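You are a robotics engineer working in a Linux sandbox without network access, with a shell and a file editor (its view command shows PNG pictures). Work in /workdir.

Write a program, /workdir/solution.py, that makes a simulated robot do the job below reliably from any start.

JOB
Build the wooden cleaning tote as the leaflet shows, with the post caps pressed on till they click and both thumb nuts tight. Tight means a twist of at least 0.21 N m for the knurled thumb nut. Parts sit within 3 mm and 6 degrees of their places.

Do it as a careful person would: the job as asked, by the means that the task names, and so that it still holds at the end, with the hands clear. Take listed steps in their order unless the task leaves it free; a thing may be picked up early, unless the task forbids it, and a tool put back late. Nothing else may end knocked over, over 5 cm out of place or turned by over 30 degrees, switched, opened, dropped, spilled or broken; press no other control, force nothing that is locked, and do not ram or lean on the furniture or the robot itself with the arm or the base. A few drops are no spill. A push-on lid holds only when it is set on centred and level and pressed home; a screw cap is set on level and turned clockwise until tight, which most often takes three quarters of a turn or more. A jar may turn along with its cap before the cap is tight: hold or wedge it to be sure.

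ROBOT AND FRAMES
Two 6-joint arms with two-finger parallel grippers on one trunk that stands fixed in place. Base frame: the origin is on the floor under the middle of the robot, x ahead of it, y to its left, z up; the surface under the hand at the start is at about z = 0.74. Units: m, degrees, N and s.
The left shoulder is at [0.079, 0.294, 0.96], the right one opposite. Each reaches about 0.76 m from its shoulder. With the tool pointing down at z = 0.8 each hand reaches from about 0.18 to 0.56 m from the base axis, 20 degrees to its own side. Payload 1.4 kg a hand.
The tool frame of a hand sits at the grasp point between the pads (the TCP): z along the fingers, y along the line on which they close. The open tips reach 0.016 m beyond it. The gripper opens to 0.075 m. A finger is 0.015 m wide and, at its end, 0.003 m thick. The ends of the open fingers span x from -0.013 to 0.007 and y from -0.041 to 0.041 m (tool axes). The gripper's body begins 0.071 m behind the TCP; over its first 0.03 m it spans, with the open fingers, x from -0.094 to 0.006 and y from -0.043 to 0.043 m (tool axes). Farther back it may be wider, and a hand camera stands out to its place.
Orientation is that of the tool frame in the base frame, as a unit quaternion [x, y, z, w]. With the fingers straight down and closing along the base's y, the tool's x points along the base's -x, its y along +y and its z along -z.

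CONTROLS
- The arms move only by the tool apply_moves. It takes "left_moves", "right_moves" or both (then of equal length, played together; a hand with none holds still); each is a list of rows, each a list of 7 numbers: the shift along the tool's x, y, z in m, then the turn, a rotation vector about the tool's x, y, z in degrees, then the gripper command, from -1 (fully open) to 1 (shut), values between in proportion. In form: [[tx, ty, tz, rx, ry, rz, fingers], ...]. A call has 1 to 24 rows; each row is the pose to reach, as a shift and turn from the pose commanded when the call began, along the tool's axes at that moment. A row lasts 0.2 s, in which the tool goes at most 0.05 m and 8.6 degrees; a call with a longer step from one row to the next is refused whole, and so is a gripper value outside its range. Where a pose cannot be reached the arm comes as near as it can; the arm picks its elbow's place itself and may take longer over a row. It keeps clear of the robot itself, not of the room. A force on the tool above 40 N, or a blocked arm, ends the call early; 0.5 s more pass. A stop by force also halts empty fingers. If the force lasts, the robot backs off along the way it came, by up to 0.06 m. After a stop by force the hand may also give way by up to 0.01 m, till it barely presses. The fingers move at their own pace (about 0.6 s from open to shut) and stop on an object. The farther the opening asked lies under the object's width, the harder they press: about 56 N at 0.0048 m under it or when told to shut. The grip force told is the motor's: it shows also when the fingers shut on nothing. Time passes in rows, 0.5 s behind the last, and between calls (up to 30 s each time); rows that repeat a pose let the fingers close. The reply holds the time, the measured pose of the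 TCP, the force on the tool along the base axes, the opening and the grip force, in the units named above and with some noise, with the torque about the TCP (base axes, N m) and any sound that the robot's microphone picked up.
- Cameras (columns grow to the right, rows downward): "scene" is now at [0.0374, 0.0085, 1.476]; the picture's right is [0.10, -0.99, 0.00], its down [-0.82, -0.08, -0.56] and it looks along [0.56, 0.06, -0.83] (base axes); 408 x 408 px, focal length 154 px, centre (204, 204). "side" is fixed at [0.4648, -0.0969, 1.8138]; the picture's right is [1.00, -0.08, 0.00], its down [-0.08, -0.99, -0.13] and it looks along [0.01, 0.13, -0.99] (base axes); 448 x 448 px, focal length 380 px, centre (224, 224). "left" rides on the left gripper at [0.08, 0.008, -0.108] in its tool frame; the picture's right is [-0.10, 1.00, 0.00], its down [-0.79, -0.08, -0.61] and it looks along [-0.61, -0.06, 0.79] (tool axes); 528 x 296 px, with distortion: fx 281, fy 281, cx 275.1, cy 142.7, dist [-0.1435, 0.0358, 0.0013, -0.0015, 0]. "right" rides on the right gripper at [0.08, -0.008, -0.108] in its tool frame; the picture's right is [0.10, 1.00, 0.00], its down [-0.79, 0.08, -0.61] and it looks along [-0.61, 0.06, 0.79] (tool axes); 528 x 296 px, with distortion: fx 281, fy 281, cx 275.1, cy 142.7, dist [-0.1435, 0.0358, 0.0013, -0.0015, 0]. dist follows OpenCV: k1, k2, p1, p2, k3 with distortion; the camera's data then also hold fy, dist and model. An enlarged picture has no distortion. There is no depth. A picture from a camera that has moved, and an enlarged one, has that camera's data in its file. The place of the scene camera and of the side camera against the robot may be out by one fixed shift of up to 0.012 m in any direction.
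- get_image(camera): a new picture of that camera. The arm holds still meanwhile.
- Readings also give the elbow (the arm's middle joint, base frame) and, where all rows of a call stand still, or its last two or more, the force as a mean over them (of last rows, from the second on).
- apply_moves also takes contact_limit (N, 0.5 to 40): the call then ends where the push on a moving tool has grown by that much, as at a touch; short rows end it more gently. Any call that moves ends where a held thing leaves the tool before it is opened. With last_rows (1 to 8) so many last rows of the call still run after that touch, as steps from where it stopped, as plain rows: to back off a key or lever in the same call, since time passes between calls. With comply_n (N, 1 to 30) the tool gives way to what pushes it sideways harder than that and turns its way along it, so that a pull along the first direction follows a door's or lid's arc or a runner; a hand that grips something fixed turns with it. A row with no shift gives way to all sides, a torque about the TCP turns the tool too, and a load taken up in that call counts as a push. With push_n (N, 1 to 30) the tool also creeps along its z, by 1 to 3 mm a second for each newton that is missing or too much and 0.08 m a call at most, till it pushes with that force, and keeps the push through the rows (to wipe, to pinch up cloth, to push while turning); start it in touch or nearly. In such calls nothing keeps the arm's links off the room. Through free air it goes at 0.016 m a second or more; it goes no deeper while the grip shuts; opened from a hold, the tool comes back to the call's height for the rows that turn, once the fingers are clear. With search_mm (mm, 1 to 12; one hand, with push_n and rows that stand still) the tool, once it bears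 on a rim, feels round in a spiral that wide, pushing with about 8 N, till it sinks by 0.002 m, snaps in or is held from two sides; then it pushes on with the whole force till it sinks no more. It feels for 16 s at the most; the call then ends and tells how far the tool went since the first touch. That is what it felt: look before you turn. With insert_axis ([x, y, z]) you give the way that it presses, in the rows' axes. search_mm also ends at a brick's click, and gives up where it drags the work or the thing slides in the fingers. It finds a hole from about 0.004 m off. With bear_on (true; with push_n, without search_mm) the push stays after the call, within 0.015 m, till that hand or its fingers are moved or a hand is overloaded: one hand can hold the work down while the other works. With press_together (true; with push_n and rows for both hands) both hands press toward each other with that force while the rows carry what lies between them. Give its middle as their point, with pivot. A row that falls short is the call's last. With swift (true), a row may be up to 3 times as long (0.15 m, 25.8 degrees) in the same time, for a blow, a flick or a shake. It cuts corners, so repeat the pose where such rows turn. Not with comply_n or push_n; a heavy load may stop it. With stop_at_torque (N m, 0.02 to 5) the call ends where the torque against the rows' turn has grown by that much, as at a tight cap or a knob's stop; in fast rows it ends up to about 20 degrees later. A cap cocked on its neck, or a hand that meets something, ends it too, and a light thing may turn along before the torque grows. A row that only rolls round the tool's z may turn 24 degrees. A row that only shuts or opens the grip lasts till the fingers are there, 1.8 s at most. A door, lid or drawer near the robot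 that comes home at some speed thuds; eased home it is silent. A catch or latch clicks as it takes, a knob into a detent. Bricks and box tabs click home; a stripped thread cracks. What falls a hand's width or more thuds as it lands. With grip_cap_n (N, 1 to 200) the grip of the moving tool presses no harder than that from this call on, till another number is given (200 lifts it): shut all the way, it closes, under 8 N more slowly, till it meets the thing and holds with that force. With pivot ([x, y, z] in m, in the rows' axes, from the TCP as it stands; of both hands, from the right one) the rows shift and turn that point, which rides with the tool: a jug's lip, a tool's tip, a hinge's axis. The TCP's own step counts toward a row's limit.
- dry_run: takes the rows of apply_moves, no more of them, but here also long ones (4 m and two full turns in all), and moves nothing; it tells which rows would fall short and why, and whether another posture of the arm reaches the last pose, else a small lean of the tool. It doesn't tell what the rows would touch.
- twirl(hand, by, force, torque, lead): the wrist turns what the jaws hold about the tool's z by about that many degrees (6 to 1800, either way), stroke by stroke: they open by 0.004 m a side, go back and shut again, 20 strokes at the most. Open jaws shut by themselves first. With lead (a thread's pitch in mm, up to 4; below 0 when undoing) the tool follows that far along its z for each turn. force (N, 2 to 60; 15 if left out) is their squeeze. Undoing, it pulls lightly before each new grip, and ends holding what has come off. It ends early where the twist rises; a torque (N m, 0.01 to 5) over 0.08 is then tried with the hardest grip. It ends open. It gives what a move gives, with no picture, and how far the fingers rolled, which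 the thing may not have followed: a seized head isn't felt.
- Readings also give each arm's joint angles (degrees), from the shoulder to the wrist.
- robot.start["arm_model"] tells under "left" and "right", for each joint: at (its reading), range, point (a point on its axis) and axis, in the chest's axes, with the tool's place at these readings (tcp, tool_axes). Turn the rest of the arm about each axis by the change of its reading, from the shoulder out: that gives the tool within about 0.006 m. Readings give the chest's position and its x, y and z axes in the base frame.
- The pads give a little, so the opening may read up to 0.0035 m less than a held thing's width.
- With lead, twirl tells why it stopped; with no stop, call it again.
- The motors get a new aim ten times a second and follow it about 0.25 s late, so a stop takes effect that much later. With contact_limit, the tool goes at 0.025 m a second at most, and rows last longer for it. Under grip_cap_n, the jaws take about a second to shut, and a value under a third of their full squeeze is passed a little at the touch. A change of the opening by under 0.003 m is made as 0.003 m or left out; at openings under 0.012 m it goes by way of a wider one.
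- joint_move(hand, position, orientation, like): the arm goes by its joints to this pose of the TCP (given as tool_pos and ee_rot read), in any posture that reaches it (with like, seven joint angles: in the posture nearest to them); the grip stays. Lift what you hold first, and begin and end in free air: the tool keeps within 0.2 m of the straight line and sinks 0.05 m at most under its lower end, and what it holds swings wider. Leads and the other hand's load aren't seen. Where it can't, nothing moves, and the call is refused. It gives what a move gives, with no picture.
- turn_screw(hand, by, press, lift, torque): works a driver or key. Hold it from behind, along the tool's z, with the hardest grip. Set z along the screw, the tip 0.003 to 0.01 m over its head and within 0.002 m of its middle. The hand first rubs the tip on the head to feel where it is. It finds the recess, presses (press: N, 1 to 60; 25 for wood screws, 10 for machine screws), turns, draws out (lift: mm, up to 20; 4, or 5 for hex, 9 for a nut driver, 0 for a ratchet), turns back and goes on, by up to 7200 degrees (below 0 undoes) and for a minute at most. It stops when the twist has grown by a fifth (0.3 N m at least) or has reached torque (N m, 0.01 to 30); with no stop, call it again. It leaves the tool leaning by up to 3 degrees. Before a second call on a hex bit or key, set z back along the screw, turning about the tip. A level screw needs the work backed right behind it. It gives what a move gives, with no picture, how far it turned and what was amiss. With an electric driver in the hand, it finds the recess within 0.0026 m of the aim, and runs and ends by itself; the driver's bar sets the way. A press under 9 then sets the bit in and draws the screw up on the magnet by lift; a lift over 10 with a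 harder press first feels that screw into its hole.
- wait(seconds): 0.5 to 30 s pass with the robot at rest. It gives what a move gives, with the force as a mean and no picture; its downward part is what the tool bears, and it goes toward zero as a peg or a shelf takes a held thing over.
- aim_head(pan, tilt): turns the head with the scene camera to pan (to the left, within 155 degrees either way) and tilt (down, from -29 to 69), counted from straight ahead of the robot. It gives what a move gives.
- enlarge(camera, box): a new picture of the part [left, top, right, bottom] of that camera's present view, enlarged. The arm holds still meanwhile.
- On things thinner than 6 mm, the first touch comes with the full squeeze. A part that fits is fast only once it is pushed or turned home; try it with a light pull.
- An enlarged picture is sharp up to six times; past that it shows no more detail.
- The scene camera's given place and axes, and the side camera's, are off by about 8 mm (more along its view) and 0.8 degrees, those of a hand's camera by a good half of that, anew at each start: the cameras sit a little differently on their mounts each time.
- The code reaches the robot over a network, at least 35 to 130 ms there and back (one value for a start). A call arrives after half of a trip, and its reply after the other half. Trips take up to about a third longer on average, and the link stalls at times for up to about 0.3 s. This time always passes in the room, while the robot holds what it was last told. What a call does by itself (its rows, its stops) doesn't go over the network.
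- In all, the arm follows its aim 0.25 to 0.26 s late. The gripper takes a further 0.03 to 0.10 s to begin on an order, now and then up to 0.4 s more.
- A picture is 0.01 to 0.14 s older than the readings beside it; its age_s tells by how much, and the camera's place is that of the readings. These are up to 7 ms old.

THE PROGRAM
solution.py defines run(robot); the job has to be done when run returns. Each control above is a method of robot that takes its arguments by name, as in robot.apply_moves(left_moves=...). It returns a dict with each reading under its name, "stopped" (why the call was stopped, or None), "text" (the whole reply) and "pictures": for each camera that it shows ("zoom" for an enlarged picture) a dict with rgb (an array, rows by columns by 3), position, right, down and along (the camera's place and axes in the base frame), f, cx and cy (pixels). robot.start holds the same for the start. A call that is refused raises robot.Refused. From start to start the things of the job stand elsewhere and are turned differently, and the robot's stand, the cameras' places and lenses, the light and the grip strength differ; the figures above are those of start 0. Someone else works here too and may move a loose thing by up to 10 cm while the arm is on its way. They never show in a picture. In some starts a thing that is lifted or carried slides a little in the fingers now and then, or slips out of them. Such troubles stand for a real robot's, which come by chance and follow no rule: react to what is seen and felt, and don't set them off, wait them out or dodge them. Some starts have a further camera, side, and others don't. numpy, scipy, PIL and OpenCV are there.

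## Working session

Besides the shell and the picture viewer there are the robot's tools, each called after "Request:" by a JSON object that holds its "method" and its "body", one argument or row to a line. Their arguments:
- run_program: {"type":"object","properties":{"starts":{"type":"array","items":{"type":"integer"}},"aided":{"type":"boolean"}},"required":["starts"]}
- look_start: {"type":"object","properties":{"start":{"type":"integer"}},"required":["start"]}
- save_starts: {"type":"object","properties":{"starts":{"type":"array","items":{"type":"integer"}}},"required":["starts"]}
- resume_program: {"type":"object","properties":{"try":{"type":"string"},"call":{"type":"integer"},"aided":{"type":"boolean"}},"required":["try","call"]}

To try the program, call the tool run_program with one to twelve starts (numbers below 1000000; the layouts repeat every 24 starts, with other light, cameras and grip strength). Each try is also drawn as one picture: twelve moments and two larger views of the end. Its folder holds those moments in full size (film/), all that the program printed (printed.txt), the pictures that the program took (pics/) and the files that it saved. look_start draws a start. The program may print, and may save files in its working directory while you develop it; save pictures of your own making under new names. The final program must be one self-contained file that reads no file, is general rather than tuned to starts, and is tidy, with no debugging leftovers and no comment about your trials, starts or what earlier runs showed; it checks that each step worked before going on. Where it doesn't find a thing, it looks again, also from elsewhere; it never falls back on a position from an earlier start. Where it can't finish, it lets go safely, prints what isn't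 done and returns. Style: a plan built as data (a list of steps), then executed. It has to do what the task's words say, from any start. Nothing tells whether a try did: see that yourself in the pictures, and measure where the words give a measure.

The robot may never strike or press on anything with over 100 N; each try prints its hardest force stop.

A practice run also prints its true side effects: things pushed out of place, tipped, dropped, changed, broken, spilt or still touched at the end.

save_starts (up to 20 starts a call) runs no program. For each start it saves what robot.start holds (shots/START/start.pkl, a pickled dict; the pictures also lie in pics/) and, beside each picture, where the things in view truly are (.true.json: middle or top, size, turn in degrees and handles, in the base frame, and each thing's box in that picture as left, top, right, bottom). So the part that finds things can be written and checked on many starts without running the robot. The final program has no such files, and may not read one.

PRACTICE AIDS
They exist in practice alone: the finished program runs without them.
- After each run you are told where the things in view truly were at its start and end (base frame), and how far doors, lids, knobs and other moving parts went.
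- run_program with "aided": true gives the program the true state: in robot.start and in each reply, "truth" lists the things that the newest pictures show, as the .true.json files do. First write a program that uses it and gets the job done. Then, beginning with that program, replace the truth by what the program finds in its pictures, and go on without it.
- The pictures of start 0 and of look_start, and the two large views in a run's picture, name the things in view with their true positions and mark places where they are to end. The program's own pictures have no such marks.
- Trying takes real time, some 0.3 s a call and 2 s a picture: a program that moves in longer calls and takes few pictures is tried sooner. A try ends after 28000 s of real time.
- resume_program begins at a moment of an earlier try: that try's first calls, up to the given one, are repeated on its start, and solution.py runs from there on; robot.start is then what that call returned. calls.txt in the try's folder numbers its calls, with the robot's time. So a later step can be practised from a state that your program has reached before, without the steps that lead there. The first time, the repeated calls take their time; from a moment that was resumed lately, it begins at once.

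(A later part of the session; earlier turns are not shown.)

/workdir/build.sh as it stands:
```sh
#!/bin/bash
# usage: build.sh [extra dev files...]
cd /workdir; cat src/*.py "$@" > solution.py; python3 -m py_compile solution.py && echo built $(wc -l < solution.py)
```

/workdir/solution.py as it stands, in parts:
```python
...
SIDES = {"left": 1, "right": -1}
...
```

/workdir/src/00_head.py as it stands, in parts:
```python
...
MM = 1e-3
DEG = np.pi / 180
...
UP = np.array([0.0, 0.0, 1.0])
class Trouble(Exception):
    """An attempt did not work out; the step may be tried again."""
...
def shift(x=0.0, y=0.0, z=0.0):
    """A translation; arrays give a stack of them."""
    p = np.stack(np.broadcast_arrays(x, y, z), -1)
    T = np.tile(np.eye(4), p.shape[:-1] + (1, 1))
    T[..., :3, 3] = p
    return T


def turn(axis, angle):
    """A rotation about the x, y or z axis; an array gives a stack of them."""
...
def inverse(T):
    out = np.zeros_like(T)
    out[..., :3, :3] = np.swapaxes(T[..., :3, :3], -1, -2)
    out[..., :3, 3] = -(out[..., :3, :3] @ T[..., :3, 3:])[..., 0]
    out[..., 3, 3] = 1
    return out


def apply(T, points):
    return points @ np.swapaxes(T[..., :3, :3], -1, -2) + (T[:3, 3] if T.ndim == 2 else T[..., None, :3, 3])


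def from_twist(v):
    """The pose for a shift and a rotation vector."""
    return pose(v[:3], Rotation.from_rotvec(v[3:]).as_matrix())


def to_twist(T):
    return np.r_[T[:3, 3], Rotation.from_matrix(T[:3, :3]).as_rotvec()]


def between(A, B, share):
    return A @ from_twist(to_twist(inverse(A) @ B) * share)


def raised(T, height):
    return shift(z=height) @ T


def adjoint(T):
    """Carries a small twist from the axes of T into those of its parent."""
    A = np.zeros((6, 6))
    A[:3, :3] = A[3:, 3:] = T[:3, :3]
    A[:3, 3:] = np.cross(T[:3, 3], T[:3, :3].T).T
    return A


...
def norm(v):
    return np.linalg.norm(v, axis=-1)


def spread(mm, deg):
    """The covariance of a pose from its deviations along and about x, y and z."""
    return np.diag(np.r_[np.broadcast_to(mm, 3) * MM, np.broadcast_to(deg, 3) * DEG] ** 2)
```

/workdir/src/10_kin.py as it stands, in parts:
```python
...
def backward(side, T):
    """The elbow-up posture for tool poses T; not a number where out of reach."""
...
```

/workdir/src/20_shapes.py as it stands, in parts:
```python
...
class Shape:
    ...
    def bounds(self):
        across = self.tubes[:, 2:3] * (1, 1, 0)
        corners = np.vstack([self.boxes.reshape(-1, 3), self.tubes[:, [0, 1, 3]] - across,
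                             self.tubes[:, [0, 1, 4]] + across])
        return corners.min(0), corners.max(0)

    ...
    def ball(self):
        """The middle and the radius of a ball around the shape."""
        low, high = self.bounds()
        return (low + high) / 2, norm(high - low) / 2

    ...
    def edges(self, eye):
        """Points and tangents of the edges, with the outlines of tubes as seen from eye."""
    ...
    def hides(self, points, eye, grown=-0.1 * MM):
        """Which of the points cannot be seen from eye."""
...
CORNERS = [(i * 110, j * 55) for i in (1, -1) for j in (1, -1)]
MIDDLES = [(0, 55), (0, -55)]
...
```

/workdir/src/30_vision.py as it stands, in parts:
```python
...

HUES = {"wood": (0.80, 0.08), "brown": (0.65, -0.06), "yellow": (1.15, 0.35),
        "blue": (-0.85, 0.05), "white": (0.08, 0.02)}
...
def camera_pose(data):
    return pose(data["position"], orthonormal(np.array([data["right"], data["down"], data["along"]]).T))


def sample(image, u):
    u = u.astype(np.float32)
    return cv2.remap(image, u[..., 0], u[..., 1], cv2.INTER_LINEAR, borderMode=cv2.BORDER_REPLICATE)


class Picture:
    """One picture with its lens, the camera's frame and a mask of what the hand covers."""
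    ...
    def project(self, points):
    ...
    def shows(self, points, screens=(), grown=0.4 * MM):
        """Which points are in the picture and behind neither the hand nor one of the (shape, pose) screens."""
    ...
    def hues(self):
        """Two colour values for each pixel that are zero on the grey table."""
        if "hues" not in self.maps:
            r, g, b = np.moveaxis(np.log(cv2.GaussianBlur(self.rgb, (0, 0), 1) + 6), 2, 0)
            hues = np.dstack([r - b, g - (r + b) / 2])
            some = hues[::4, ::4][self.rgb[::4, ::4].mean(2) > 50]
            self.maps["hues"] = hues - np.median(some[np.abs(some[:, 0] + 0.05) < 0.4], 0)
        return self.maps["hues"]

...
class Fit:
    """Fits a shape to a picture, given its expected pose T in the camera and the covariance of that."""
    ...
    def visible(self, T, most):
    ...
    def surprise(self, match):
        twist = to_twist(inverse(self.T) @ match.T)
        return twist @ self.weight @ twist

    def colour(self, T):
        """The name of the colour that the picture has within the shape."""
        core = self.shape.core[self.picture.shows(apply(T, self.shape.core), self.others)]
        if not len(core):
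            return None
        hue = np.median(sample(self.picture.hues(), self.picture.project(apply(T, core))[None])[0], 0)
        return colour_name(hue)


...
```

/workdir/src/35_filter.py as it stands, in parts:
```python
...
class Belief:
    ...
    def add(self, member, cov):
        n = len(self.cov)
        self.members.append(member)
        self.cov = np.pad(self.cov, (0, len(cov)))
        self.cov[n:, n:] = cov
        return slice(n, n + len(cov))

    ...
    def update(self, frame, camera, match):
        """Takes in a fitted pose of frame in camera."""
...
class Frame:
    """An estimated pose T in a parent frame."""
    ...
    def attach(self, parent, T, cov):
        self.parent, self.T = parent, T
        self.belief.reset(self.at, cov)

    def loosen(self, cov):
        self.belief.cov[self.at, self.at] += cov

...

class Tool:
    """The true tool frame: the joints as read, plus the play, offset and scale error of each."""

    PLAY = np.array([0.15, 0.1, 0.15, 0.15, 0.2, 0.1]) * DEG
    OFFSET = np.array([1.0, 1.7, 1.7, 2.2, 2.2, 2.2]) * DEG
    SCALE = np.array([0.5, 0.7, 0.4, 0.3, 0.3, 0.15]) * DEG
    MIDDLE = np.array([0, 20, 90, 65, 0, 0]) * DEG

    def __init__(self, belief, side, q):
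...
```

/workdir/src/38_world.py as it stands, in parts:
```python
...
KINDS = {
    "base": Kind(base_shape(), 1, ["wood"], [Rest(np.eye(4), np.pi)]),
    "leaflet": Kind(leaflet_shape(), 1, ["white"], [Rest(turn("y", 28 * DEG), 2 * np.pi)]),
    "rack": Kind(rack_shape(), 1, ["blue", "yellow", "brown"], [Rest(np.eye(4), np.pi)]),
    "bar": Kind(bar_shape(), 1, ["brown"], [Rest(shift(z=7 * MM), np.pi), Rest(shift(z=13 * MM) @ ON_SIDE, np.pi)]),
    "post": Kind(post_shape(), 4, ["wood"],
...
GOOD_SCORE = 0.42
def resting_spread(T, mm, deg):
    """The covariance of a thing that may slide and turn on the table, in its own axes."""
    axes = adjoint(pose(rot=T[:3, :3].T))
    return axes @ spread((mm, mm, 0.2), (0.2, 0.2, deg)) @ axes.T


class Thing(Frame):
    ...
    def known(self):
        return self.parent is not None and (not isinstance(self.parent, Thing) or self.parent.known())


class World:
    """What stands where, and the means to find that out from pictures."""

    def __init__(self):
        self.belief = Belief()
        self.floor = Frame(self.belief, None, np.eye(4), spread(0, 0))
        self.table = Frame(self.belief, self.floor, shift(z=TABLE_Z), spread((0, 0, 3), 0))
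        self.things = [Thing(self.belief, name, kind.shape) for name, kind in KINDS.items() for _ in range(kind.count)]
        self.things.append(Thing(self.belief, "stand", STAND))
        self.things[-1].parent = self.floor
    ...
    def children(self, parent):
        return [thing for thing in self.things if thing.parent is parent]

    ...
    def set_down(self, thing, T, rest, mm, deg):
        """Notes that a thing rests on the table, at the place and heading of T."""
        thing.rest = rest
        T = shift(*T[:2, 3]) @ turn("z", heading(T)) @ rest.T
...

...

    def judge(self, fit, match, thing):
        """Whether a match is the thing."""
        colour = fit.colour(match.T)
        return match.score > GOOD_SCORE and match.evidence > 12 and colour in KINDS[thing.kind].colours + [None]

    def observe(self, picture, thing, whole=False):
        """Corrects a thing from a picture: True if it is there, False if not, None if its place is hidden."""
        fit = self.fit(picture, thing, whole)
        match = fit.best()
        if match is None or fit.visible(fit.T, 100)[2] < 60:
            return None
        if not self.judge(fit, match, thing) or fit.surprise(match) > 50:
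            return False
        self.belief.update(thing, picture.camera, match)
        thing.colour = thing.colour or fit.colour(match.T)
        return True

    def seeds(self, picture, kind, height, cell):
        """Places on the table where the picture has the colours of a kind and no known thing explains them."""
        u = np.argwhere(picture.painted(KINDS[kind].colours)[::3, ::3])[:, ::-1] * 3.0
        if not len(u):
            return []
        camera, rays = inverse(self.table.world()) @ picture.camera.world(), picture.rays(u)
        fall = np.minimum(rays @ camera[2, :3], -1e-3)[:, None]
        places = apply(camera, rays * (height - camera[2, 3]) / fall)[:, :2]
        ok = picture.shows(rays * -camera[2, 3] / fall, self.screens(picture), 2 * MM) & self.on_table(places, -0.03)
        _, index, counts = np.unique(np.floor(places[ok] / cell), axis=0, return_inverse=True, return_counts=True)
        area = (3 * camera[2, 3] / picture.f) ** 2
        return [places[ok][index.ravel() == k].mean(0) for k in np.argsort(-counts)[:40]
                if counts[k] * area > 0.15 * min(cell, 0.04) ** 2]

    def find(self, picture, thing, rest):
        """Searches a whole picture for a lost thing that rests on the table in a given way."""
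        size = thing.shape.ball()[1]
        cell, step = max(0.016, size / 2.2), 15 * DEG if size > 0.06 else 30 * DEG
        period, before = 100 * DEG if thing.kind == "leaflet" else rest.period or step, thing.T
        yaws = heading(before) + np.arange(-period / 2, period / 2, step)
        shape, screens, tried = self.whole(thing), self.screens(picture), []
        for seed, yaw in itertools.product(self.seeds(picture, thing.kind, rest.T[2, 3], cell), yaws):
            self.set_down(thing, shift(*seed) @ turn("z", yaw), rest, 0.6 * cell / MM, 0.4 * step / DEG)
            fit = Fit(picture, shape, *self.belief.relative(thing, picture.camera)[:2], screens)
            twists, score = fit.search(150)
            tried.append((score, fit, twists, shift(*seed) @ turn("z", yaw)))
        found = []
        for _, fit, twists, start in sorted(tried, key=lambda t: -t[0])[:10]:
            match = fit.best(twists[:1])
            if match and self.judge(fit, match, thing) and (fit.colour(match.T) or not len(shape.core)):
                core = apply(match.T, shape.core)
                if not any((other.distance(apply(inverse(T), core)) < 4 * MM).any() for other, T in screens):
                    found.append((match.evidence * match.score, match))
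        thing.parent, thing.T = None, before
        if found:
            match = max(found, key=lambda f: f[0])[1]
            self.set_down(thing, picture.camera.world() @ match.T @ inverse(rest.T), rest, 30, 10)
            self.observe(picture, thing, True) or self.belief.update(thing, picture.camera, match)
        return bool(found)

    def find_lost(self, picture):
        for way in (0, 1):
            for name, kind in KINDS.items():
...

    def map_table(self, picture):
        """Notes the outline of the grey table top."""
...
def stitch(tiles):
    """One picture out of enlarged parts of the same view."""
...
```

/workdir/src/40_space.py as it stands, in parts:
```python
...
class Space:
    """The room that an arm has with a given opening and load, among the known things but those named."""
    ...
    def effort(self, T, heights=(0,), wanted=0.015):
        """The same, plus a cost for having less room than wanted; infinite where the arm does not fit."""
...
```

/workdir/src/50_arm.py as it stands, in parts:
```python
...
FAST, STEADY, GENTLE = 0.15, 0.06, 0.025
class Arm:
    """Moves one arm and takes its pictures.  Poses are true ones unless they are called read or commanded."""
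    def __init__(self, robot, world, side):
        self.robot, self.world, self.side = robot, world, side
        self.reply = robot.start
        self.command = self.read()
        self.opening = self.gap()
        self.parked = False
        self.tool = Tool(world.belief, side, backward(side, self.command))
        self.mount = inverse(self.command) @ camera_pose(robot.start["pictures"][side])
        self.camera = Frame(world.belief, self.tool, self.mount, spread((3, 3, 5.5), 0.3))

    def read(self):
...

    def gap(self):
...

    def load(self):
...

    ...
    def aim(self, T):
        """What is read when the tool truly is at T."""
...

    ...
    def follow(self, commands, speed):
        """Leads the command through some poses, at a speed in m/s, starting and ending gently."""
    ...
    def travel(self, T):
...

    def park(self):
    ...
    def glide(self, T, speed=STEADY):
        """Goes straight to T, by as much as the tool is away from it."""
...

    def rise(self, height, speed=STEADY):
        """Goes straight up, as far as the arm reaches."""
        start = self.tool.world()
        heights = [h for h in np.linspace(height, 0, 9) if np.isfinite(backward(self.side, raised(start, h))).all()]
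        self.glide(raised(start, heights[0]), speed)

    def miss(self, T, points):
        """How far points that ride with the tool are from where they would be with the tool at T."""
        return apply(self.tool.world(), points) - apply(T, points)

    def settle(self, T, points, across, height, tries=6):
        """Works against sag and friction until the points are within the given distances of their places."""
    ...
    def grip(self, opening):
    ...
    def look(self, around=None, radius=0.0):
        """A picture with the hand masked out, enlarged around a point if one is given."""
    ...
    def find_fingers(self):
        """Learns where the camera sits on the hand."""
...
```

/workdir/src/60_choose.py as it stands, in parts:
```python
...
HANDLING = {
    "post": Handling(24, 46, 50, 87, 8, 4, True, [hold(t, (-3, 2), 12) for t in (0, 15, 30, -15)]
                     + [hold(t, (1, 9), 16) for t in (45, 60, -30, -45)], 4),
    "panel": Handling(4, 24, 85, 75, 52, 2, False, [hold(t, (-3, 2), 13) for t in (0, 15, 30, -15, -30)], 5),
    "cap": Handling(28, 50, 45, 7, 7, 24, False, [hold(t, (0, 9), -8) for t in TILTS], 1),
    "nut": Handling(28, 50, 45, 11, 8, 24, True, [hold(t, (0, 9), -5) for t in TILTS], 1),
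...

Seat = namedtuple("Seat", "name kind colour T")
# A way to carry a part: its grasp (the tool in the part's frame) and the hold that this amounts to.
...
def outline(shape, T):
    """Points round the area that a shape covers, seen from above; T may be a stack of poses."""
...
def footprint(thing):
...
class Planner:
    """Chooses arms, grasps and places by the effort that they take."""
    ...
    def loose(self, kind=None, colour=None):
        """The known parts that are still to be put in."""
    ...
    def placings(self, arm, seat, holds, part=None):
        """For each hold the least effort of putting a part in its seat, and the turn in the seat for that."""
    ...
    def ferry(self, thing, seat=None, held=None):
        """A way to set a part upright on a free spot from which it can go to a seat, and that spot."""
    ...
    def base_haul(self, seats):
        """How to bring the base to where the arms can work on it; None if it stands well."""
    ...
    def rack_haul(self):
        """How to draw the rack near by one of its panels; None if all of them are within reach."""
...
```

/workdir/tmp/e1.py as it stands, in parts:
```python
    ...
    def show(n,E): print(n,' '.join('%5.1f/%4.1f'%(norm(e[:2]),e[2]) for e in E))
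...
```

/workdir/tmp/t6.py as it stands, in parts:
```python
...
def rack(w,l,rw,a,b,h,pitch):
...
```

```bash
cd /workdir && python3 - <<'E'
p='src/38_world.py';s=open(p).read()
old=s[s.index('    def judge('):s.index('    def seeds(')]
new='''    def judge(self, fit, match, thing):
        """Whether a match is the thing."""
        colour = fit.colour(match.T, KINDS[thing.kind].colours)
        return match.score > GOOD_SCORE and match.evidence > 12 and colour in KINDS[thing.kind].colours + [None]

    def observe(self, picture, thing, whole=False):
        """Corrects a thing from a picture: True if it is there, False if not, None if its place is hidden."""
        fit = self.fit(picture, thing, whole)
        if fit.visible(fit.T, 100)[2] < 60:
            return None
        match = fit.best()
        if match is None or not self.judge(fit, match, thing) or fit.surprise(match) > 50:
            return False
        self.belief.update(thing, picture.camera, match)
        thing.colour = thing.colour or fit.colour(match.T, KINDS[thing.kind].colours)
        return True

    def track(self, picture, thing):
        """Observes a thing on the table, allowing for a nudge; it counts as lost if its place is plainly empty."""
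        seen = self.observe(picture, thing, True)
        if seen is False:
            thing.loosen(resting_spread(thing.T, 7, 8 if thing.rest.period else 0))
            seen = self.observe(picture, thing, True)
        if seen is False:
            if self.fit(picture, thing, True).share() < 0.5:
                return None
            thing.parent = None
        return seen

'''
s=s.replace(old,new)
s=s.replace("(fit.colour(match.T) or not len(shape.core))","(fit.colour(match.T, ()) or not len(shape.core))")
open(p,'w').write(s)
p='src/30_vision.py';s=open(p).read()
old=s[s.index('    def colour(self, T):'):]
new='''    def share(self):
        """How much of the side that faces the camera is in view."""
        eye = inverse(self.T)[:3, 3]
        points = self.shape.edges(eye)[0][::5]
        return self.picture.shows(apply(self.T, points[~self.shape.hides(points, eye)]), self.others).mean()

    def colour(self, T, likely):
        """The name of the colour that the picture has within the shape; near misses go to the likely ones."""
        core = self.shape.core[self.picture.shows(apply(T, self.shape.core), self.others)]
        if not len(core):
            return None
        hue = np.median(sample(self.picture.hues(), self.picture.project(apply(T, core))[None])[0], 0)
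        return min(HUES, key=lambda name: norm((hue - HUES[name]) * (1, 3)) - 0.25 * (name in likely))


'''
s=s.replace(old,new)
s=s.replace('''"wood": (0.80, 0.08), "brown": (0.65, -0.06), "yellow": (1.15, 0.35),''','''"wood": (0.72, 0.06), "brown": (0.56, -0.04), "yellow": (1.2, 0.35),''')
old=s[s.index('            some = hues[::4'):s.index('        return self.maps["hues"]')]
new='''            if self.camera.cast is None:
                some = hues[::4, ::4][(self.rgb[::4, ::4].mean(2) > 50) & (self.covered[::4, ::4] == 0)]
                self.camera.cast = np.median(some[np.abs(some[:, 0] + 0.05) < 0.4], 0)
            self.maps["hues"] = hues - self.camera.cast
'''
s=s.replace(old,new)
open(p,'w').write(s)
p='src/35_filter.py';s=open(p).read()
s=s.replace('''class Tool:''','''class Camera(Frame):
    """A camera's frame, and its colour cast once that has been measured."""

    cast = None


class Tool:''')
open(p,'w').write(s)
p='src/50_arm.py';s=open(p).read()
s=s.replace("self.camera = Frame(","self.camera = Camera(")
old=s[s.index('    def rise('):s.index('    def miss(')]
new='''    def rise(self, height, speed=STEADY):
        """Goes straight up, as far as the arm reaches and no nearer to anything overhead."""
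        poses = raised(self.tool.world(), np.linspace(0, height, 12))
        room = self.space().room(backward(self.side, poses))[0]
        blocked = (room < -0.5) | ((room < 4 * MM) & (room < np.maximum.accumulate(room) - 4 * MM))
        self.glide(poses[max(0, blocked.argmax() - 1) if blocked.any() else -1], speed)

'''
s=s.replace(old,new)
open(p,'w').write(s)
p='src/60_choose.py';s=open(p).read()
s=s.replace('''Seat = namedtuple("Seat", "name kind colour T")''','''# A place in the base's frame for a part; ways_in are alternative lists of offsets that lead to above it.
Seat = namedtuple("Seat", "name kind colour T ways_in", defaults=([[np.eye(4)]],))''')
open(p,'w').write(s)
E
cat > src/70_job.py <<'E'
# ------------------------------------------------------------------ skills

PAD = np.array([[0, 0, 8 * MM]])
HOVER = 0.045


class Job:
    """The skills that the steps of the plan call for."""

    def __init__(self, robot):
        self.robot, self.world = robot, World()
        self.arms = [Arm(robot, self.world, side) for side in SIDES]
        self.planner = Planner(self.world, self.arms)
        self.rack_home = None

    def use(self, arm):
        """Parks every arm but one."""
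        for other in self.arms:
            if other is not arm:
                other.park()

    # -- looking

    def survey(self):
        """Checks what is known and looks for what is not, with the head's camera."""
        world, lens = self.world, self.robot.start["pictures"]["scene"]
        self.use(None)
        if world.head is None:
            self.robot.aim_head(pan=0, tilt=61)
        boxes = [np.add((u, v, u, v), (-0.235, -0.235, 0.235, 0.235)) * lens["f"] + lens["cx"]
                 for v in (-0.17, 0.15) for u in (-0.6, -0.2, 0.2, 0.6)]
        data = stitch([self.robot.enlarge(camera="scene", box=[round(v) for v in box])["pictures"]["zoom"]
                       for box in boxes])
        world.head = world.head or Camera(world.belief, world.floor, camera_pose(data), spread((6, 6, 9), 0.6))
        picture = Picture(data, world.head)
        if world.table_edges is None:
            world.map_table(picture)
        for thing in world.children(world.table):
            world.track(picture, thing)
        world.find_lost(picture)
        for panel in world.children(world.rack) if world.rack.known() else ():
            world.observe(picture, panel)

    def calibrate(self):
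        """Each hand's camera looks at its fingers, and at the base from postures that differ widely."""
        base = self.world.base
        for arm in self.arms:
            self.use(arm)
            views, costs = self.planner.views(arm, base.world()[:3, 3] + 0.04 * UP)
            postures, apart = backward(arm.side, views), np.full(len(views), 1.5)
            for k in range(5):
                best = np.argmax(apart - 0.3 * costs)
                apart = np.minimum(apart, norm(postures - postures[best]))
                arm.travel(views[best])
                if k == 0:
                    arm.find_fingers()
                if not self.world.track(arm.look(), base) and not base.known():
                    raise Trouble("the base is not where it was")

    def inspect(self, arm, thing):
        """Makes sure of a thing under the hand, and of its neighbours."""
        world, place = self.world, thing.world()[:3, 3]
        picture = arm.look()
        root = thing if thing.parent is world.table else thing.parent
        near = [t for t in world.children(world.table) if t.kind != "leaflet" and t is not root
                and norm(t.world()[:3, 3] - place) < 0.1 + t.shape.ball()[1]]
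        seen = [world.track(picture, t) for t in [root] + near]
        if False in seen:
            world.find_lost(picture)
            raise Trouble("something has been moved")
        if thing.kind in HANDLING and not world.observe(arm.look(place, thing.shape.ball()[1] + 0.02), thing):
            raise Trouble(f"the {thing.kind} cannot be made out")

    def check_load(self, arm, picture=None):
        """Measures how the part sits in the fingers."""
        part = arm.load()
        if abs(arm.gap() - HANDLING[part.kind].width) > min(4 * MM, 0.6 * HANDLING[part.kind].width):
            part.parent = None
            raise Trouble(f"the {part.kind} is not in the fingers")
        picture = picture or arm.look(part.world()[:3, 3], part.shape.ball()[1] + 0.01)
        for mm, deg in ((0.3, 0.3), (5, 8)):
            axes = adjoint(inverse(part.T))
            part.loosen(axes @ spread((mm, mm / 20, mm), (deg / 10, deg, deg / 10)) @ axes.T)
            if self.world.observe(picture, part) is not False:
                return
        raise Trouble(f"the {part.kind} cannot be made out in the fingers")

    # -- taking and setting down

    def seize(self, arm, thing, grasp, opening):
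        """Goes to a thing, looks at it and shuts the fingers on it."""
        self.use(arm)
        arm.opening = opening
        planned = thing.world() @ grasp
        arm.travel(raised(planned, HOVER))
        self.inspect(arm, thing)
        T = thing.world() @ grasp
        if norm(T[:3, 3] - planned[:3, 3]) > 0.012 or norm(to_twist(inverse(T) @ planned)[3:]) > 10 * DEG:
            raise Trouble(f"the {thing.kind} stands otherwise than was thought")
        arm.settle(raised(T, HOVER - 5 * MM), PAD, 2.5 * MM, 6 * MM)
        arm.glide(raised(T, 1.5 * MM), GENTLE)
        if not arm.settle(T, PAD, 1.2 * MM, 1.2 * MM, 5) and norm(arm.miss(T, PAD)).max() > 5 * MM:
            raise Trouble(f"the fingers do not get to the {thing.kind}")
        arm.grip(0)

    def take(self, carry):
        arm, part, way = carry.arm, carry.thing, HANDLING[carry.thing.kind]
        self.seize(arm, part, carry.grasp, way.opening)
        off = to_twist(inverse(arm.tool.world()) @ part.world() @ carry.grasp) * (1, 0, 1, 0, 1, 0)
        axes = adjoint(carry.hold)
        part.attach(arm.tool, from_twist(off) @ inverse(carry.hold), axes @ spread((1.5, 0.3, 1.5), (0.7, 2, 0.7)) @ axes.T)
        arm.rise(way.lift + 5 * MM)
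        self.check_load(arm)

    def let_go(self, arm, opening):
        arm.grip(opening)
        arm.rise(HOVER + 5 * MM)

    def put_down(self, arm, spot):
        """Stands the held part on a free spot of the table."""
        part = arm.load()
        way = HANDLING[part.kind]
        arm.travel(raised(spot, way.lift) @ inverse(part.T))
        self.check_load(arm)
        T, foot = spot @ inverse(part.T), apply(part.T, part.shape.bounds()[0][None] * UP)
        arm.glide(raised(T, 8 * MM))
        arm.settle(raised(T, 6 * MM), np.vstack([PAD, foot]), 2 * MM, 3 * MM, 3)
        arm.follow([raised(arm.command, -arm.miss(T, foot)[0, 2] - 4 * MM)], GENTLE)
        self.world.set_down(part, part.world(), KINDS[part.kind].rests[0], 2, 3)
        self.let_go(arm, way.opening)
        if not self.world.track(arm.look(spot[:3, 3], part.shape.ball()[1] + 0.025), part):
            raise Trouble(f"the {part.kind} did not stay where it was set down")

    def move_aside(self, part, seat=None):
        carry, spot = self.planner.ferry(part, seat)
        self.take(carry)
        self.put_down(carry.arm, spot)

    def haul(self, fixture, haul, opening, handle=None):
        """Clears the way for the base or the rack and moves it."""
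        arm = haul.arm
        self.planner.reserved.append(outline(fixture.shape, haul.path))
        try:
            for part in haul.blockers:
                self.move_aside(part)
        finally:
            self.planner.reserved.pop()
        self.seize(arm, handle or fixture, inverse(handle.T) @ haul.grasp if handle else haul.grasp, opening)
        grasp, start = inverse(fixture.world()) @ arm.tool.world(), fixture.world()
        path = [between(start, haul.path[-1], share) @ grasp for share in np.linspace(0, 1, 9)]
        lift = 4 * MM if fixture is self.world.base else 0
        arm.settle(raised(path[0], lift), PAD, 3 * MM, 2 * MM, 4)
        bias = inverse(arm.aim(raised(path[0], lift))) @ arm.command
        arm.follow([arm.aim(raised(T, lift)) @ bias for T in path[1:]], STEADY)
        arm.settle(raised(path[-1], lift), PAD, 4 * MM, 3 * MM, 3)
        arm.settle(raised(arm.tool.world(), -lift), PAD, 4 * MM, MM, 3)
        self.world.set_down(fixture, arm.tool.world() @ inverse(grasp), fixture.rest, 6, 4)
        self.let_go(arm, opening)
        if not self.world.track(arm.look(), fixture):
            raise Trouble(f"the {fixture.kind} is not where it was set down")

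    def draw_rack_near(self):
        if self.rack_home is None:
            self.rack_home = self.world.rack.world()
            self.planner.reserved = [footprint(self.world.rack)]
        haul, handle = self.planner.rack_haul()
        if haul:
            self.haul(self.world.rack, haul, HANDLING["panel"].opening, handle)

    def bring_base(self, seats):
        haul = self.planner.base_haul(seats)
        if haul:
            self.haul(self.world.base, haul, 0.04)

    # -- putting in

    def fetch(self, seat):
        """Takes a part for a seat, by way of a free spot if no arm can bring one straight there."""
        planner = self.planner
        carry = planner.carry(seat)
        if seat.kind != "panel" and (carry is None or carry.cost > 3.5):
            part = min(planner.loose(seat.kind), key=lambda t: norm(t.world()[:3, 3] - self.world.base.world()[:3, 3]))
            self.move_aside(part, seat)
            carry = planner.carry(seat)
        if carry is None or np.isinf(carry.cost):
            raise Trouble(f"no {seat.kind} can be brought to its place")
        self.take(carry)
        return carry.arm

    def install(self, seat):
        arm = self.fetch(seat)
        Insertion(self, arm, seat).run()


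class Insertion:
    """Puts the part that an arm holds into its seat."""

    def __init__(self, job, arm, seat):
        self.job, self.world, self.arm, self.seat = job, job.world, arm, seat
        self.part, self.way = arm.load(), HANDLING[seat.kind]
        self.turn = job.planner.placings(arm, seat, inverse(self.part.T)[None], self.part)[1][0]
        low, high = self.part.shape.bounds()
        self.feet = np.array([(x * (high[0] - high[1]), 0, low[2]) for x in (-1, 1)])

    def goal(self, height, offset=np.eye(4)):
        """The tool's pose with the part at a height over its seat."""
        return self.world.base.world() @ self.seat.T @ raised(offset, height) @ self.turn @ inverse(self.part.T)

    def points(self):
        return apply(self.part.T, self.feet)

    def heights(self):
        return self.arm.miss(self.goal(0), self.points())[:, 2]

    def sight(self):
        """Measures the part against the base in one enlarged picture."""
        world, arm = self.world, self.arm
        picture = arm.look(apply(self.part.world(), self.feet).mean(0), self.part.shape.ball()[1] + 0.03)
        self.job.check_load(arm, picture)
        world.base.loosen(resting_spread(world.base.T, 0.3, 0.1))
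        if not world.track(picture, world.base):
            raise Trouble("the base cannot be made out")

    def approach(self):
        arm, height = self.arm, self.way.entry + 0.025
        space = arm.space()
        offsets = min(self.seat.ways_in, key=lambda way: space.effort(np.array([self.goal(height, T) for T in way])).sum())
        arm.travel(self.goal(height, offsets[0]))
        if not self.world.track(arm.look(), self.world.base):
            raise Trouble("the base is not where it was")
        self.sight()
        for offset in [*offsets, np.eye(4)]:
            height = max(height - 0.009, self.way.entry + 7 * MM)
            arm.glide(self.goal(height, offset), GENTLE)
            arm.settle(self.goal(height, offset), self.points(), 1.2 * MM, 3 * MM, 4)

    def work_down(self, floor, stalls):
        """Lowers the part to a height under a light push, circling wherever it sticks."""
        arm, stalled = self.arm, 0
        level = self.heights().mean()
        bias = arm.command @ inverse(arm.aim(self.goal(level)))
        while self.heights().max() > floor + 1.2 * MM:
            before = self.heights().mean()
            if stalled > stalls:
                return False
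            target = max(before - (0.012 if stalled == 0 and before < self.way.entry - 4 * MM else 0), min(floor, before)) - 5 * MM
            target = min(target, before - 8 * MM)
            angles = np.linspace(0, 2 * np.pi, 9)[:-1] if stalled else []
            radius = (0.5 + stalled) * MM
            offsets = [shift(radius * np.cos(a), radius * np.sin(a)) for a in angles] + [np.eye(4)]
            rows = [bias @ arm.aim(self.goal(h)) for h in np.linspace(level, target, 4)[1:]]
            arm.send(rows + [bias @ arm.aim(self.goal(target, offset)) for offset in offsets])
            level = target
            stalled = 0 if self.heights().mean() < before - 3.5 * MM else stalled + 1
        return True

    def enter(self):
        arm, entry = self.arm, self.way.entry
        for _ in range(8):
            self.sight()
            arm.settle(self.goal(entry + 3 * MM), self.points(), 0.5 * MM, 1.5 * MM)
            above = arm.command
            if self.work_down(entry - 4.5 * MM, 3):
                return
            arm.follow([raised(above, 7 * MM)], GENTLE)
        raise Trouble(f"the {self.seat.kind} does not find its opening")

    def lowest(self):
        """How far down the hand can take the part."""
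        heights = np.arange(self.way.release, -MM, -2 * MM)
        space = Space(self.world, self.arm.tool, self.way.width + 0.016, but=[self.part])
        room = space.room(backward(self.arm.side, np.array([self.goal(h) for h in heights])))[0]
        return max(heights[room < 4 * MM], default=0) if self.seat.kind == "panel" else 0

    def run(self):
        arm, part = self.arm, self.part
        self.approach()
        self.enter()
        self.work_down(self.lowest(), 4)
        part.seat = self.seat.T
        part.attach(self.world.base, self.seat.T @ self.turn, spread((0.7, 0.7, 5), (1, 1, 2)))
        self.job.let_go(arm, self.way.width + 0.016)
        picture = arm.look()
        self.world.observe(picture, self.world.base)
        self.world.observe(picture, part)


E
cat > src/80_plan.py <<'E'
# -------------------------------------------------------------------- plan

def place(x, y, z, yaw=0):
    return shift(x * MM, y * MM, z * MM) @ turn("z", yaw * DEG)


BETWEEN_PILLARS = [[place(0, y, 0, yaw), place(0, 0, 0, yaw)] for y in (-45, 45) for yaw in (-25, 25)]
POSTS = [Seat(f"corner post {k + 1}", "post", None, place(x, y, 48)) for k, (x, y) in enumerate(CORNERS)]
DIVIDER = Seat("yellow divider", "panel", "yellow", place(0, 0, 50, 90), BETWEEN_PILLARS)
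SIDE_PANELS = [Seat(f"white side panel {k + 1}", "panel", "white", place(x / 2, y, 50), [[place(x / 8, 0, 0)]])
               for k, (x, y) in enumerate(CORNERS)]
END_PANELS = [Seat(f"blue end panel {k + 1}", "panel", "blue", place(x, 0, 50, 90)) for k, x in enumerate((110, -110))]
CAPS = [Seat(f"post cap {k + 1}", "cap", None, place(x, y, 99)) for k, (x, y) in enumerate(CORNERS)]
BAR = Seat("handle bar", "bar", None, place(0, 0, 171, 90))
NUTS = [Seat(f"thumb nut {k + 1}", "nut", None, place(x, y, 185.5)) for k, (x, y) in enumerate(MIDDLES)]
SEATS = [*POSTS, DIVIDER, *SIDE_PANELS, *END_PANELS, *CAPS, BAR, *NUTS]

Step = namedtuple("Step", "name skill arguments")
PLAN = [
    Step("find the parts", Job.survey, ()),
    Step("calibrate the arms", Job.calibrate, ()),
    Step("draw the rack within reach", Job.draw_rack_near, ()),
    Step("set the base within reach", Job.bring_base, (SEATS,)),
    *[Step("put in the " + seat.name, Job.install, (seat,)) for seat in SEATS],
]


def run(robot):
    job = Job(robot)
    for step in PLAN:
        step.skill(job, *step.arguments)
E
cat > tmp/hooks.py <<'E'


# ==== dev hooks
import sys, time, pickle, os, traceback
np.set_printoptions(precision=1, suppress=True, linewidth=220)
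DEV = dict(n=0, t=0.0, truth=[], job=None, t0=time.time(), calls=0)
def log(*a): print('[%4d %4.0f]' % (DEV['calls'], DEV['t']), *a)
class Spy:
    def __init__(s, r): s.r = r; s.start = r.start; s.Refused = r.Refused
    def __getattr__(s, k):
        def f(**kw):
            rep = getattr(s.r, k)(**kw); DEV['calls'] += 1
            DEV['t'] = rep.get('t', DEV['t']); DEV['truth'] = rep.get('truth') or DEV['truth']
            extra = [l for l in rep['text'].split('\n') if k in ('apply_moves', 'twirl', 'wait') and l.strip() and not l.startswith(('left', 'right', 'chest', 'head', 't:', 'truth'))]
            if rep.get('stopped') or extra: log('REPLY', k, rep.get('stopped'), extra)
            return rep
        return f
def truth_err(thing):
    if not DEV['truth'] or not thing.known(): return ''
    c = apply(thing.world(), thing.shape.ball()[0])
    ts = [t for t in DEV['truth'] if thing.kind in t['name']]
    if not ts: return ''
    t = min(ts, key=lambda t: norm(c - t['centre']))
    return 'err %s tilt %s' % ((c - t['centre']) * 1e3, t['tilt']) if norm(c - t['centre']) < .03 else 'err far'
def overlay(pic, items, bad):
    im = np.ascontiguousarray((255 * (np.clip(pic.rgb[:, :, ::-1], 0, 255) / 255.) ** .75).astype(np.uint8))
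    k = 1.5 if im.shape[1] < 600 else 1
    im = cv2.resize(im, None, fx=k, fy=k, interpolation=cv2.INTER_CUBIC)
    for fit, T in items:
        for u in ((pic.project(apply(T, fit.visible(T, 1200)[0])) + .5) * k).astype(int): im[u[1], u[0]] = (0, 0, 255) if bad else (0, 255, 0)
    return im
_best = Fit.best
def best(s, twists=None):
    m = _best(s, twists); DEV['fit'] = (s, m); return m
Fit.best = best
_observe = World.observe
def observe(s, pic, thing, whole=False):
    DEV['fit'] = (None, None); before = inverse(pic.camera.world()) @ thing.world()
    r = _observe(s, pic, thing, whole); f, m = DEV['fit']; DEV['n'] += 1
    if m is not None:
        log('  see#%d' % DEV['n'], thing.kind, r, 's%.2f e%d su%.0f' % (m.score, m.evidence, f.surprise(m)), f.colour(m.T, ()), 'd', to_twist(inverse(before) @ m.T) / ([MM] * 3 + [DEG] * 3), truth_err(thing))
        cv2.imwrite('o%04d.jpg' % DEV['n'], overlay(pic, [(f, m.T)], not r), [cv2.IMWRITE_JPEG_QUALITY, 80])
    else: log('  see', thing.kind, r)
    return r
World.observe = observe
def traced(cls, name, show=lambda s, a, r: ''):
    fn = getattr(cls, name)
    def w(s, *a, **k):
        t = time.process_time(); r = fn(s, *a, **k); log(' ' + name, show(s, a, r), '(%.1f)' % (time.process_time() - t)); return r
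    setattr(cls, name, w)
def where(arm):
    T = arm.tool.world(); return '%s p%s q%s' % (arm.side[0], (T[:3, 3] * 1e3).round(), (arm.tool.q / DEG).round())
traced(Arm, 'swing', lambda s, a, r: where(s))
traced(Arm, 'grip', lambda s, a, r: '%.1f' % (s.gap() * 1e3))
traced(Arm, 'settle', lambda s, a, r: '%s %s' % (r, (s.miss(a[0], a[1]) * 1e3).ravel()))
traced(Planner, 'carry', lambda s, a, r: r and '%.1f %s' % (r.cost, r.arm.side))
traced(Planner, 'ferry', lambda s, a, r: '%s %.1f %s %s' % (a[0].kind, r[0].cost, r[0].arm.side, r[1][:2, 3] * 1e3))
traced(Insertion, 'work_down', lambda s, a, r: '%s %s' % (r, s.heights() * 1e3))
_send = Arm.send
def send(s, commands, **o):
    _send(s, commands, **o)
    ins = DEV.get('ins')
    if ins and ins.arm is s and s.load():
        e = apply(inverse(ins.world.base.world() @ ins.seat.T), apply(s.tool.world(), ins.points())) - apply(ins.turn, ins.feet)
        lag = (s.command[:3, 3] - s.read()[:3, 3]) * 1e3
        log('    .%d' % len(commands), (e[:1 + (ins.feet[0, 0] != 0)] * 1e3).ravel(), 'lag', lag, 'F', np.array(s.reply[s.side + '_ft_force']))
Arm.send = send
_ins = Insertion.run
def ins_run(s):
    DEV['ins'] = s
    try: _ins(s)
    finally: DEV['ins'] = None
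Insertion.run = ins_run
def steps(job, plan):
    for step in plan:
        log('STEP', step.name, 'real %.0f cpu %.0f' % (time.time() - DEV['t0'], time.process_time()))
        for k in range(3):
            try:
                step.skill(job, *step.arguments); break
            except Trouble as e:
                log('TROUBLE', e)
                if any(a.load() for a in job.arms): return
        else: return
def run(robot):
    sys.stdout = open('out.txt', 'w', buffering=1)
    try: experiment(Job(Spy(robot)))
    except Exception: traceback.print_exc(file=sys.stdout)
    log('END real %.0f cpu %.0f' % (time.time() - DEV['t0'], time.process_time()))
E
cat > tmp/e2.py <<'E'
def experiment(job):
    steps(job, PLAN[:10])
E
./build.sh tmp/hooks.py tmp/e2.py
```

```text
built 1874
```

Request:
{"method": "run_program", "body": {
  "starts": [5,0],
  "aided": true
}}

```text
start 5: the program ran to its end; ended at 534 s after 352 calls; force stops 0; side effects: none; picture: runs/010_start5/film.png
truly, at the start (base frame, m): tote base middle [0.426, 0.154, 0.834], turned -89.0 degrees; grooved post middle [0.375, -0.326, 0.78], turned -78.0 degrees; grooved post middle [0.376, -0.096, 0.78], turned 69.0 degrees; grooved post middle [0.487, -0.244, 0.78], turned -103.0 degrees; grooved post middle [0.226, 0.013, 0.78], turned 45.0 degrees; tote panel middle [0.285, 0.366, 0.783], turned -92.0 degrees; tote panel middle [0.353, 0.363, 0.783], turned -92.0 degrees; tote panel middle [0.387, 0.362, 0.783], turned -92.0 degrees; tote panel middle [0.489, 0.357, 0.783], turned -92.0 degrees; tote panel middle [0.319, 0.365, 0.783], turned -92.0 degrees; tote panel middle [0.455, 0.359, 0.783], turned -92.0 degrees; tote panel middle [0.421, 0.36, 0.783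], turned -92.0 degrees; handle bar middle [0.252, 0.146, 0.747], turned -1.0 degrees; post cap middle [0.495, -0.368, 0.751], turned -49.0 degrees; post cap middle [0.378, -0.425, 0.751], turned -33.0 degrees; post cap middle [0.472, -0.056, 0.751], turned 149.0 degrees
truly, at the end (base frame, m): tote base middle [0.348, 0.138, 0.834], turned -89.0 degrees; grooved post middle [0.291, 0.246, 0.79], turned 1.0 degrees; grooved post middle [0.405, 0.029, 0.79], turned 91.0 degrees; grooved post middle [0.401, 0.248, 0.79], turned 91.0 degrees; grooved post middle [0.295, 0.026, 0.79], turned 91.0 degrees; tote panel middle [0.285, 0.366, 0.783], turned -92.0 degrees; tote panel middle [0.353, 0.363, 0.783], turned -92.0 degrees; tote panel middle [0.404, 0.084, 0.792], turned 91.0 degrees; tote panel middle [0.489, 0.357, 0.783], turned -92.0 degrees; tote panel middle [0.319, 0.365, 0.783], turned -92.0 degrees; tote panel middle [0.455, 0.359, 0.783], turned -92.0 degrees; tote panel middle [0.348, 0.137, 0.792], turned -179.0 degrees; handle bar middle [0.387, 0.488, 0.747], turned -90.0 degrees; post cap middle [0.495, -0.368, 0.751], turned -49.0 degrees; post cap middle [0.378, -0.425, 0.751], turned -33.0 degrees; post cap middle [0.472, -0.056, 0.751], turned 149.0 degrees

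start 0: the program ran to its end; ended at 494 s after 309 calls; force stops 0; side effects: none; picture: runs/010_start0/film.png
truly, at the start (base frame, m): tote base middle [0.555, 0.201, 0.834], turned 174.0 degrees; grooved post middle [0.477, -0.415, 0.78], turned -153.0 degrees; grooved post middle [0.426, 0.074, 0.78], turned 12.0 degrees; grooved post middle [0.38, -0.198, 0.78], turned 14.0 degrees; grooved post middle [0.405, -0.099, 0.78], turned -70.0 degrees; tote panel middle [0.352, 0.427, 0.783], turned -106.0 degrees; tote panel middle [0.417, 0.408, 0.783], turned -106.0 degrees; tote panel middle [0.45, 0.399, 0.783], turned -106.0 degrees; tote panel middle [0.548, 0.37, 0.783], turned -106.0 degrees; tote panel middle [0.385, 0.418, 0.783], turned -106.0 degrees; tote panel middle [0.515, 0.38, 0.783], turned -106.0 degrees; tote panel middle [0.482, 0.389, 0.783], turned -106.0 degrees; handle bar middle [0.354, 0.063, 0.747], turned -12.0 degrees; post cap middle [0.572, -0.044, 0.751], turned -98.0 degrees; post cap middle [0.323, -0.157, 0.751], turned 132.0 degrees; post cap middle [0.522, 0.03, 0.751], turned -33.0 degrees
truly, at the end (base frame, m): tote base middle [0.368, 0.148, 0.834], turned -117.0 degrees; grooved post middle [0.368, 0.025, 0.79], turned -27.0 degrees; grooved post middle [0.37, 0.271, 0.79], turned -27.0 degrees; grooved post middle [0.27, 0.074, 0.79], turned 154.0 degrees; grooved post middle [0.468, 0.221, 0.79], turned -27.0 degrees; tote panel middle [0.345, 0.221, 0.792], turned -117.0 degrees; tote panel middle [0.417, 0.408, 0.783], turned -106.0 degrees; tote panel middle [0.45, 0.399, 0.783], turned -106.0 degrees; tote panel middle [0.548, 0.37, 0.783], turned -106.0 degrees; tote panel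 middle [0.385, 0.418, 0.783], turned -106.0 degrees; tote panel middle [0.515, 0.38, 0.783], turned -106.0 degrees; tote panel middle [0.368, 0.148, 0.792], turned 153.0 degrees; handle bar middle [0.368, 0.545, 0.747], turned 92.0 degrees; post cap middle [0.572, -0.044, 0.751], turned -98.0 degrees; post cap middle [0.522, 0.03, 0.751], turned -33.0 degrees; post cap middle [0.573, -0.143, 0.751], turned 139.0 degrees
```

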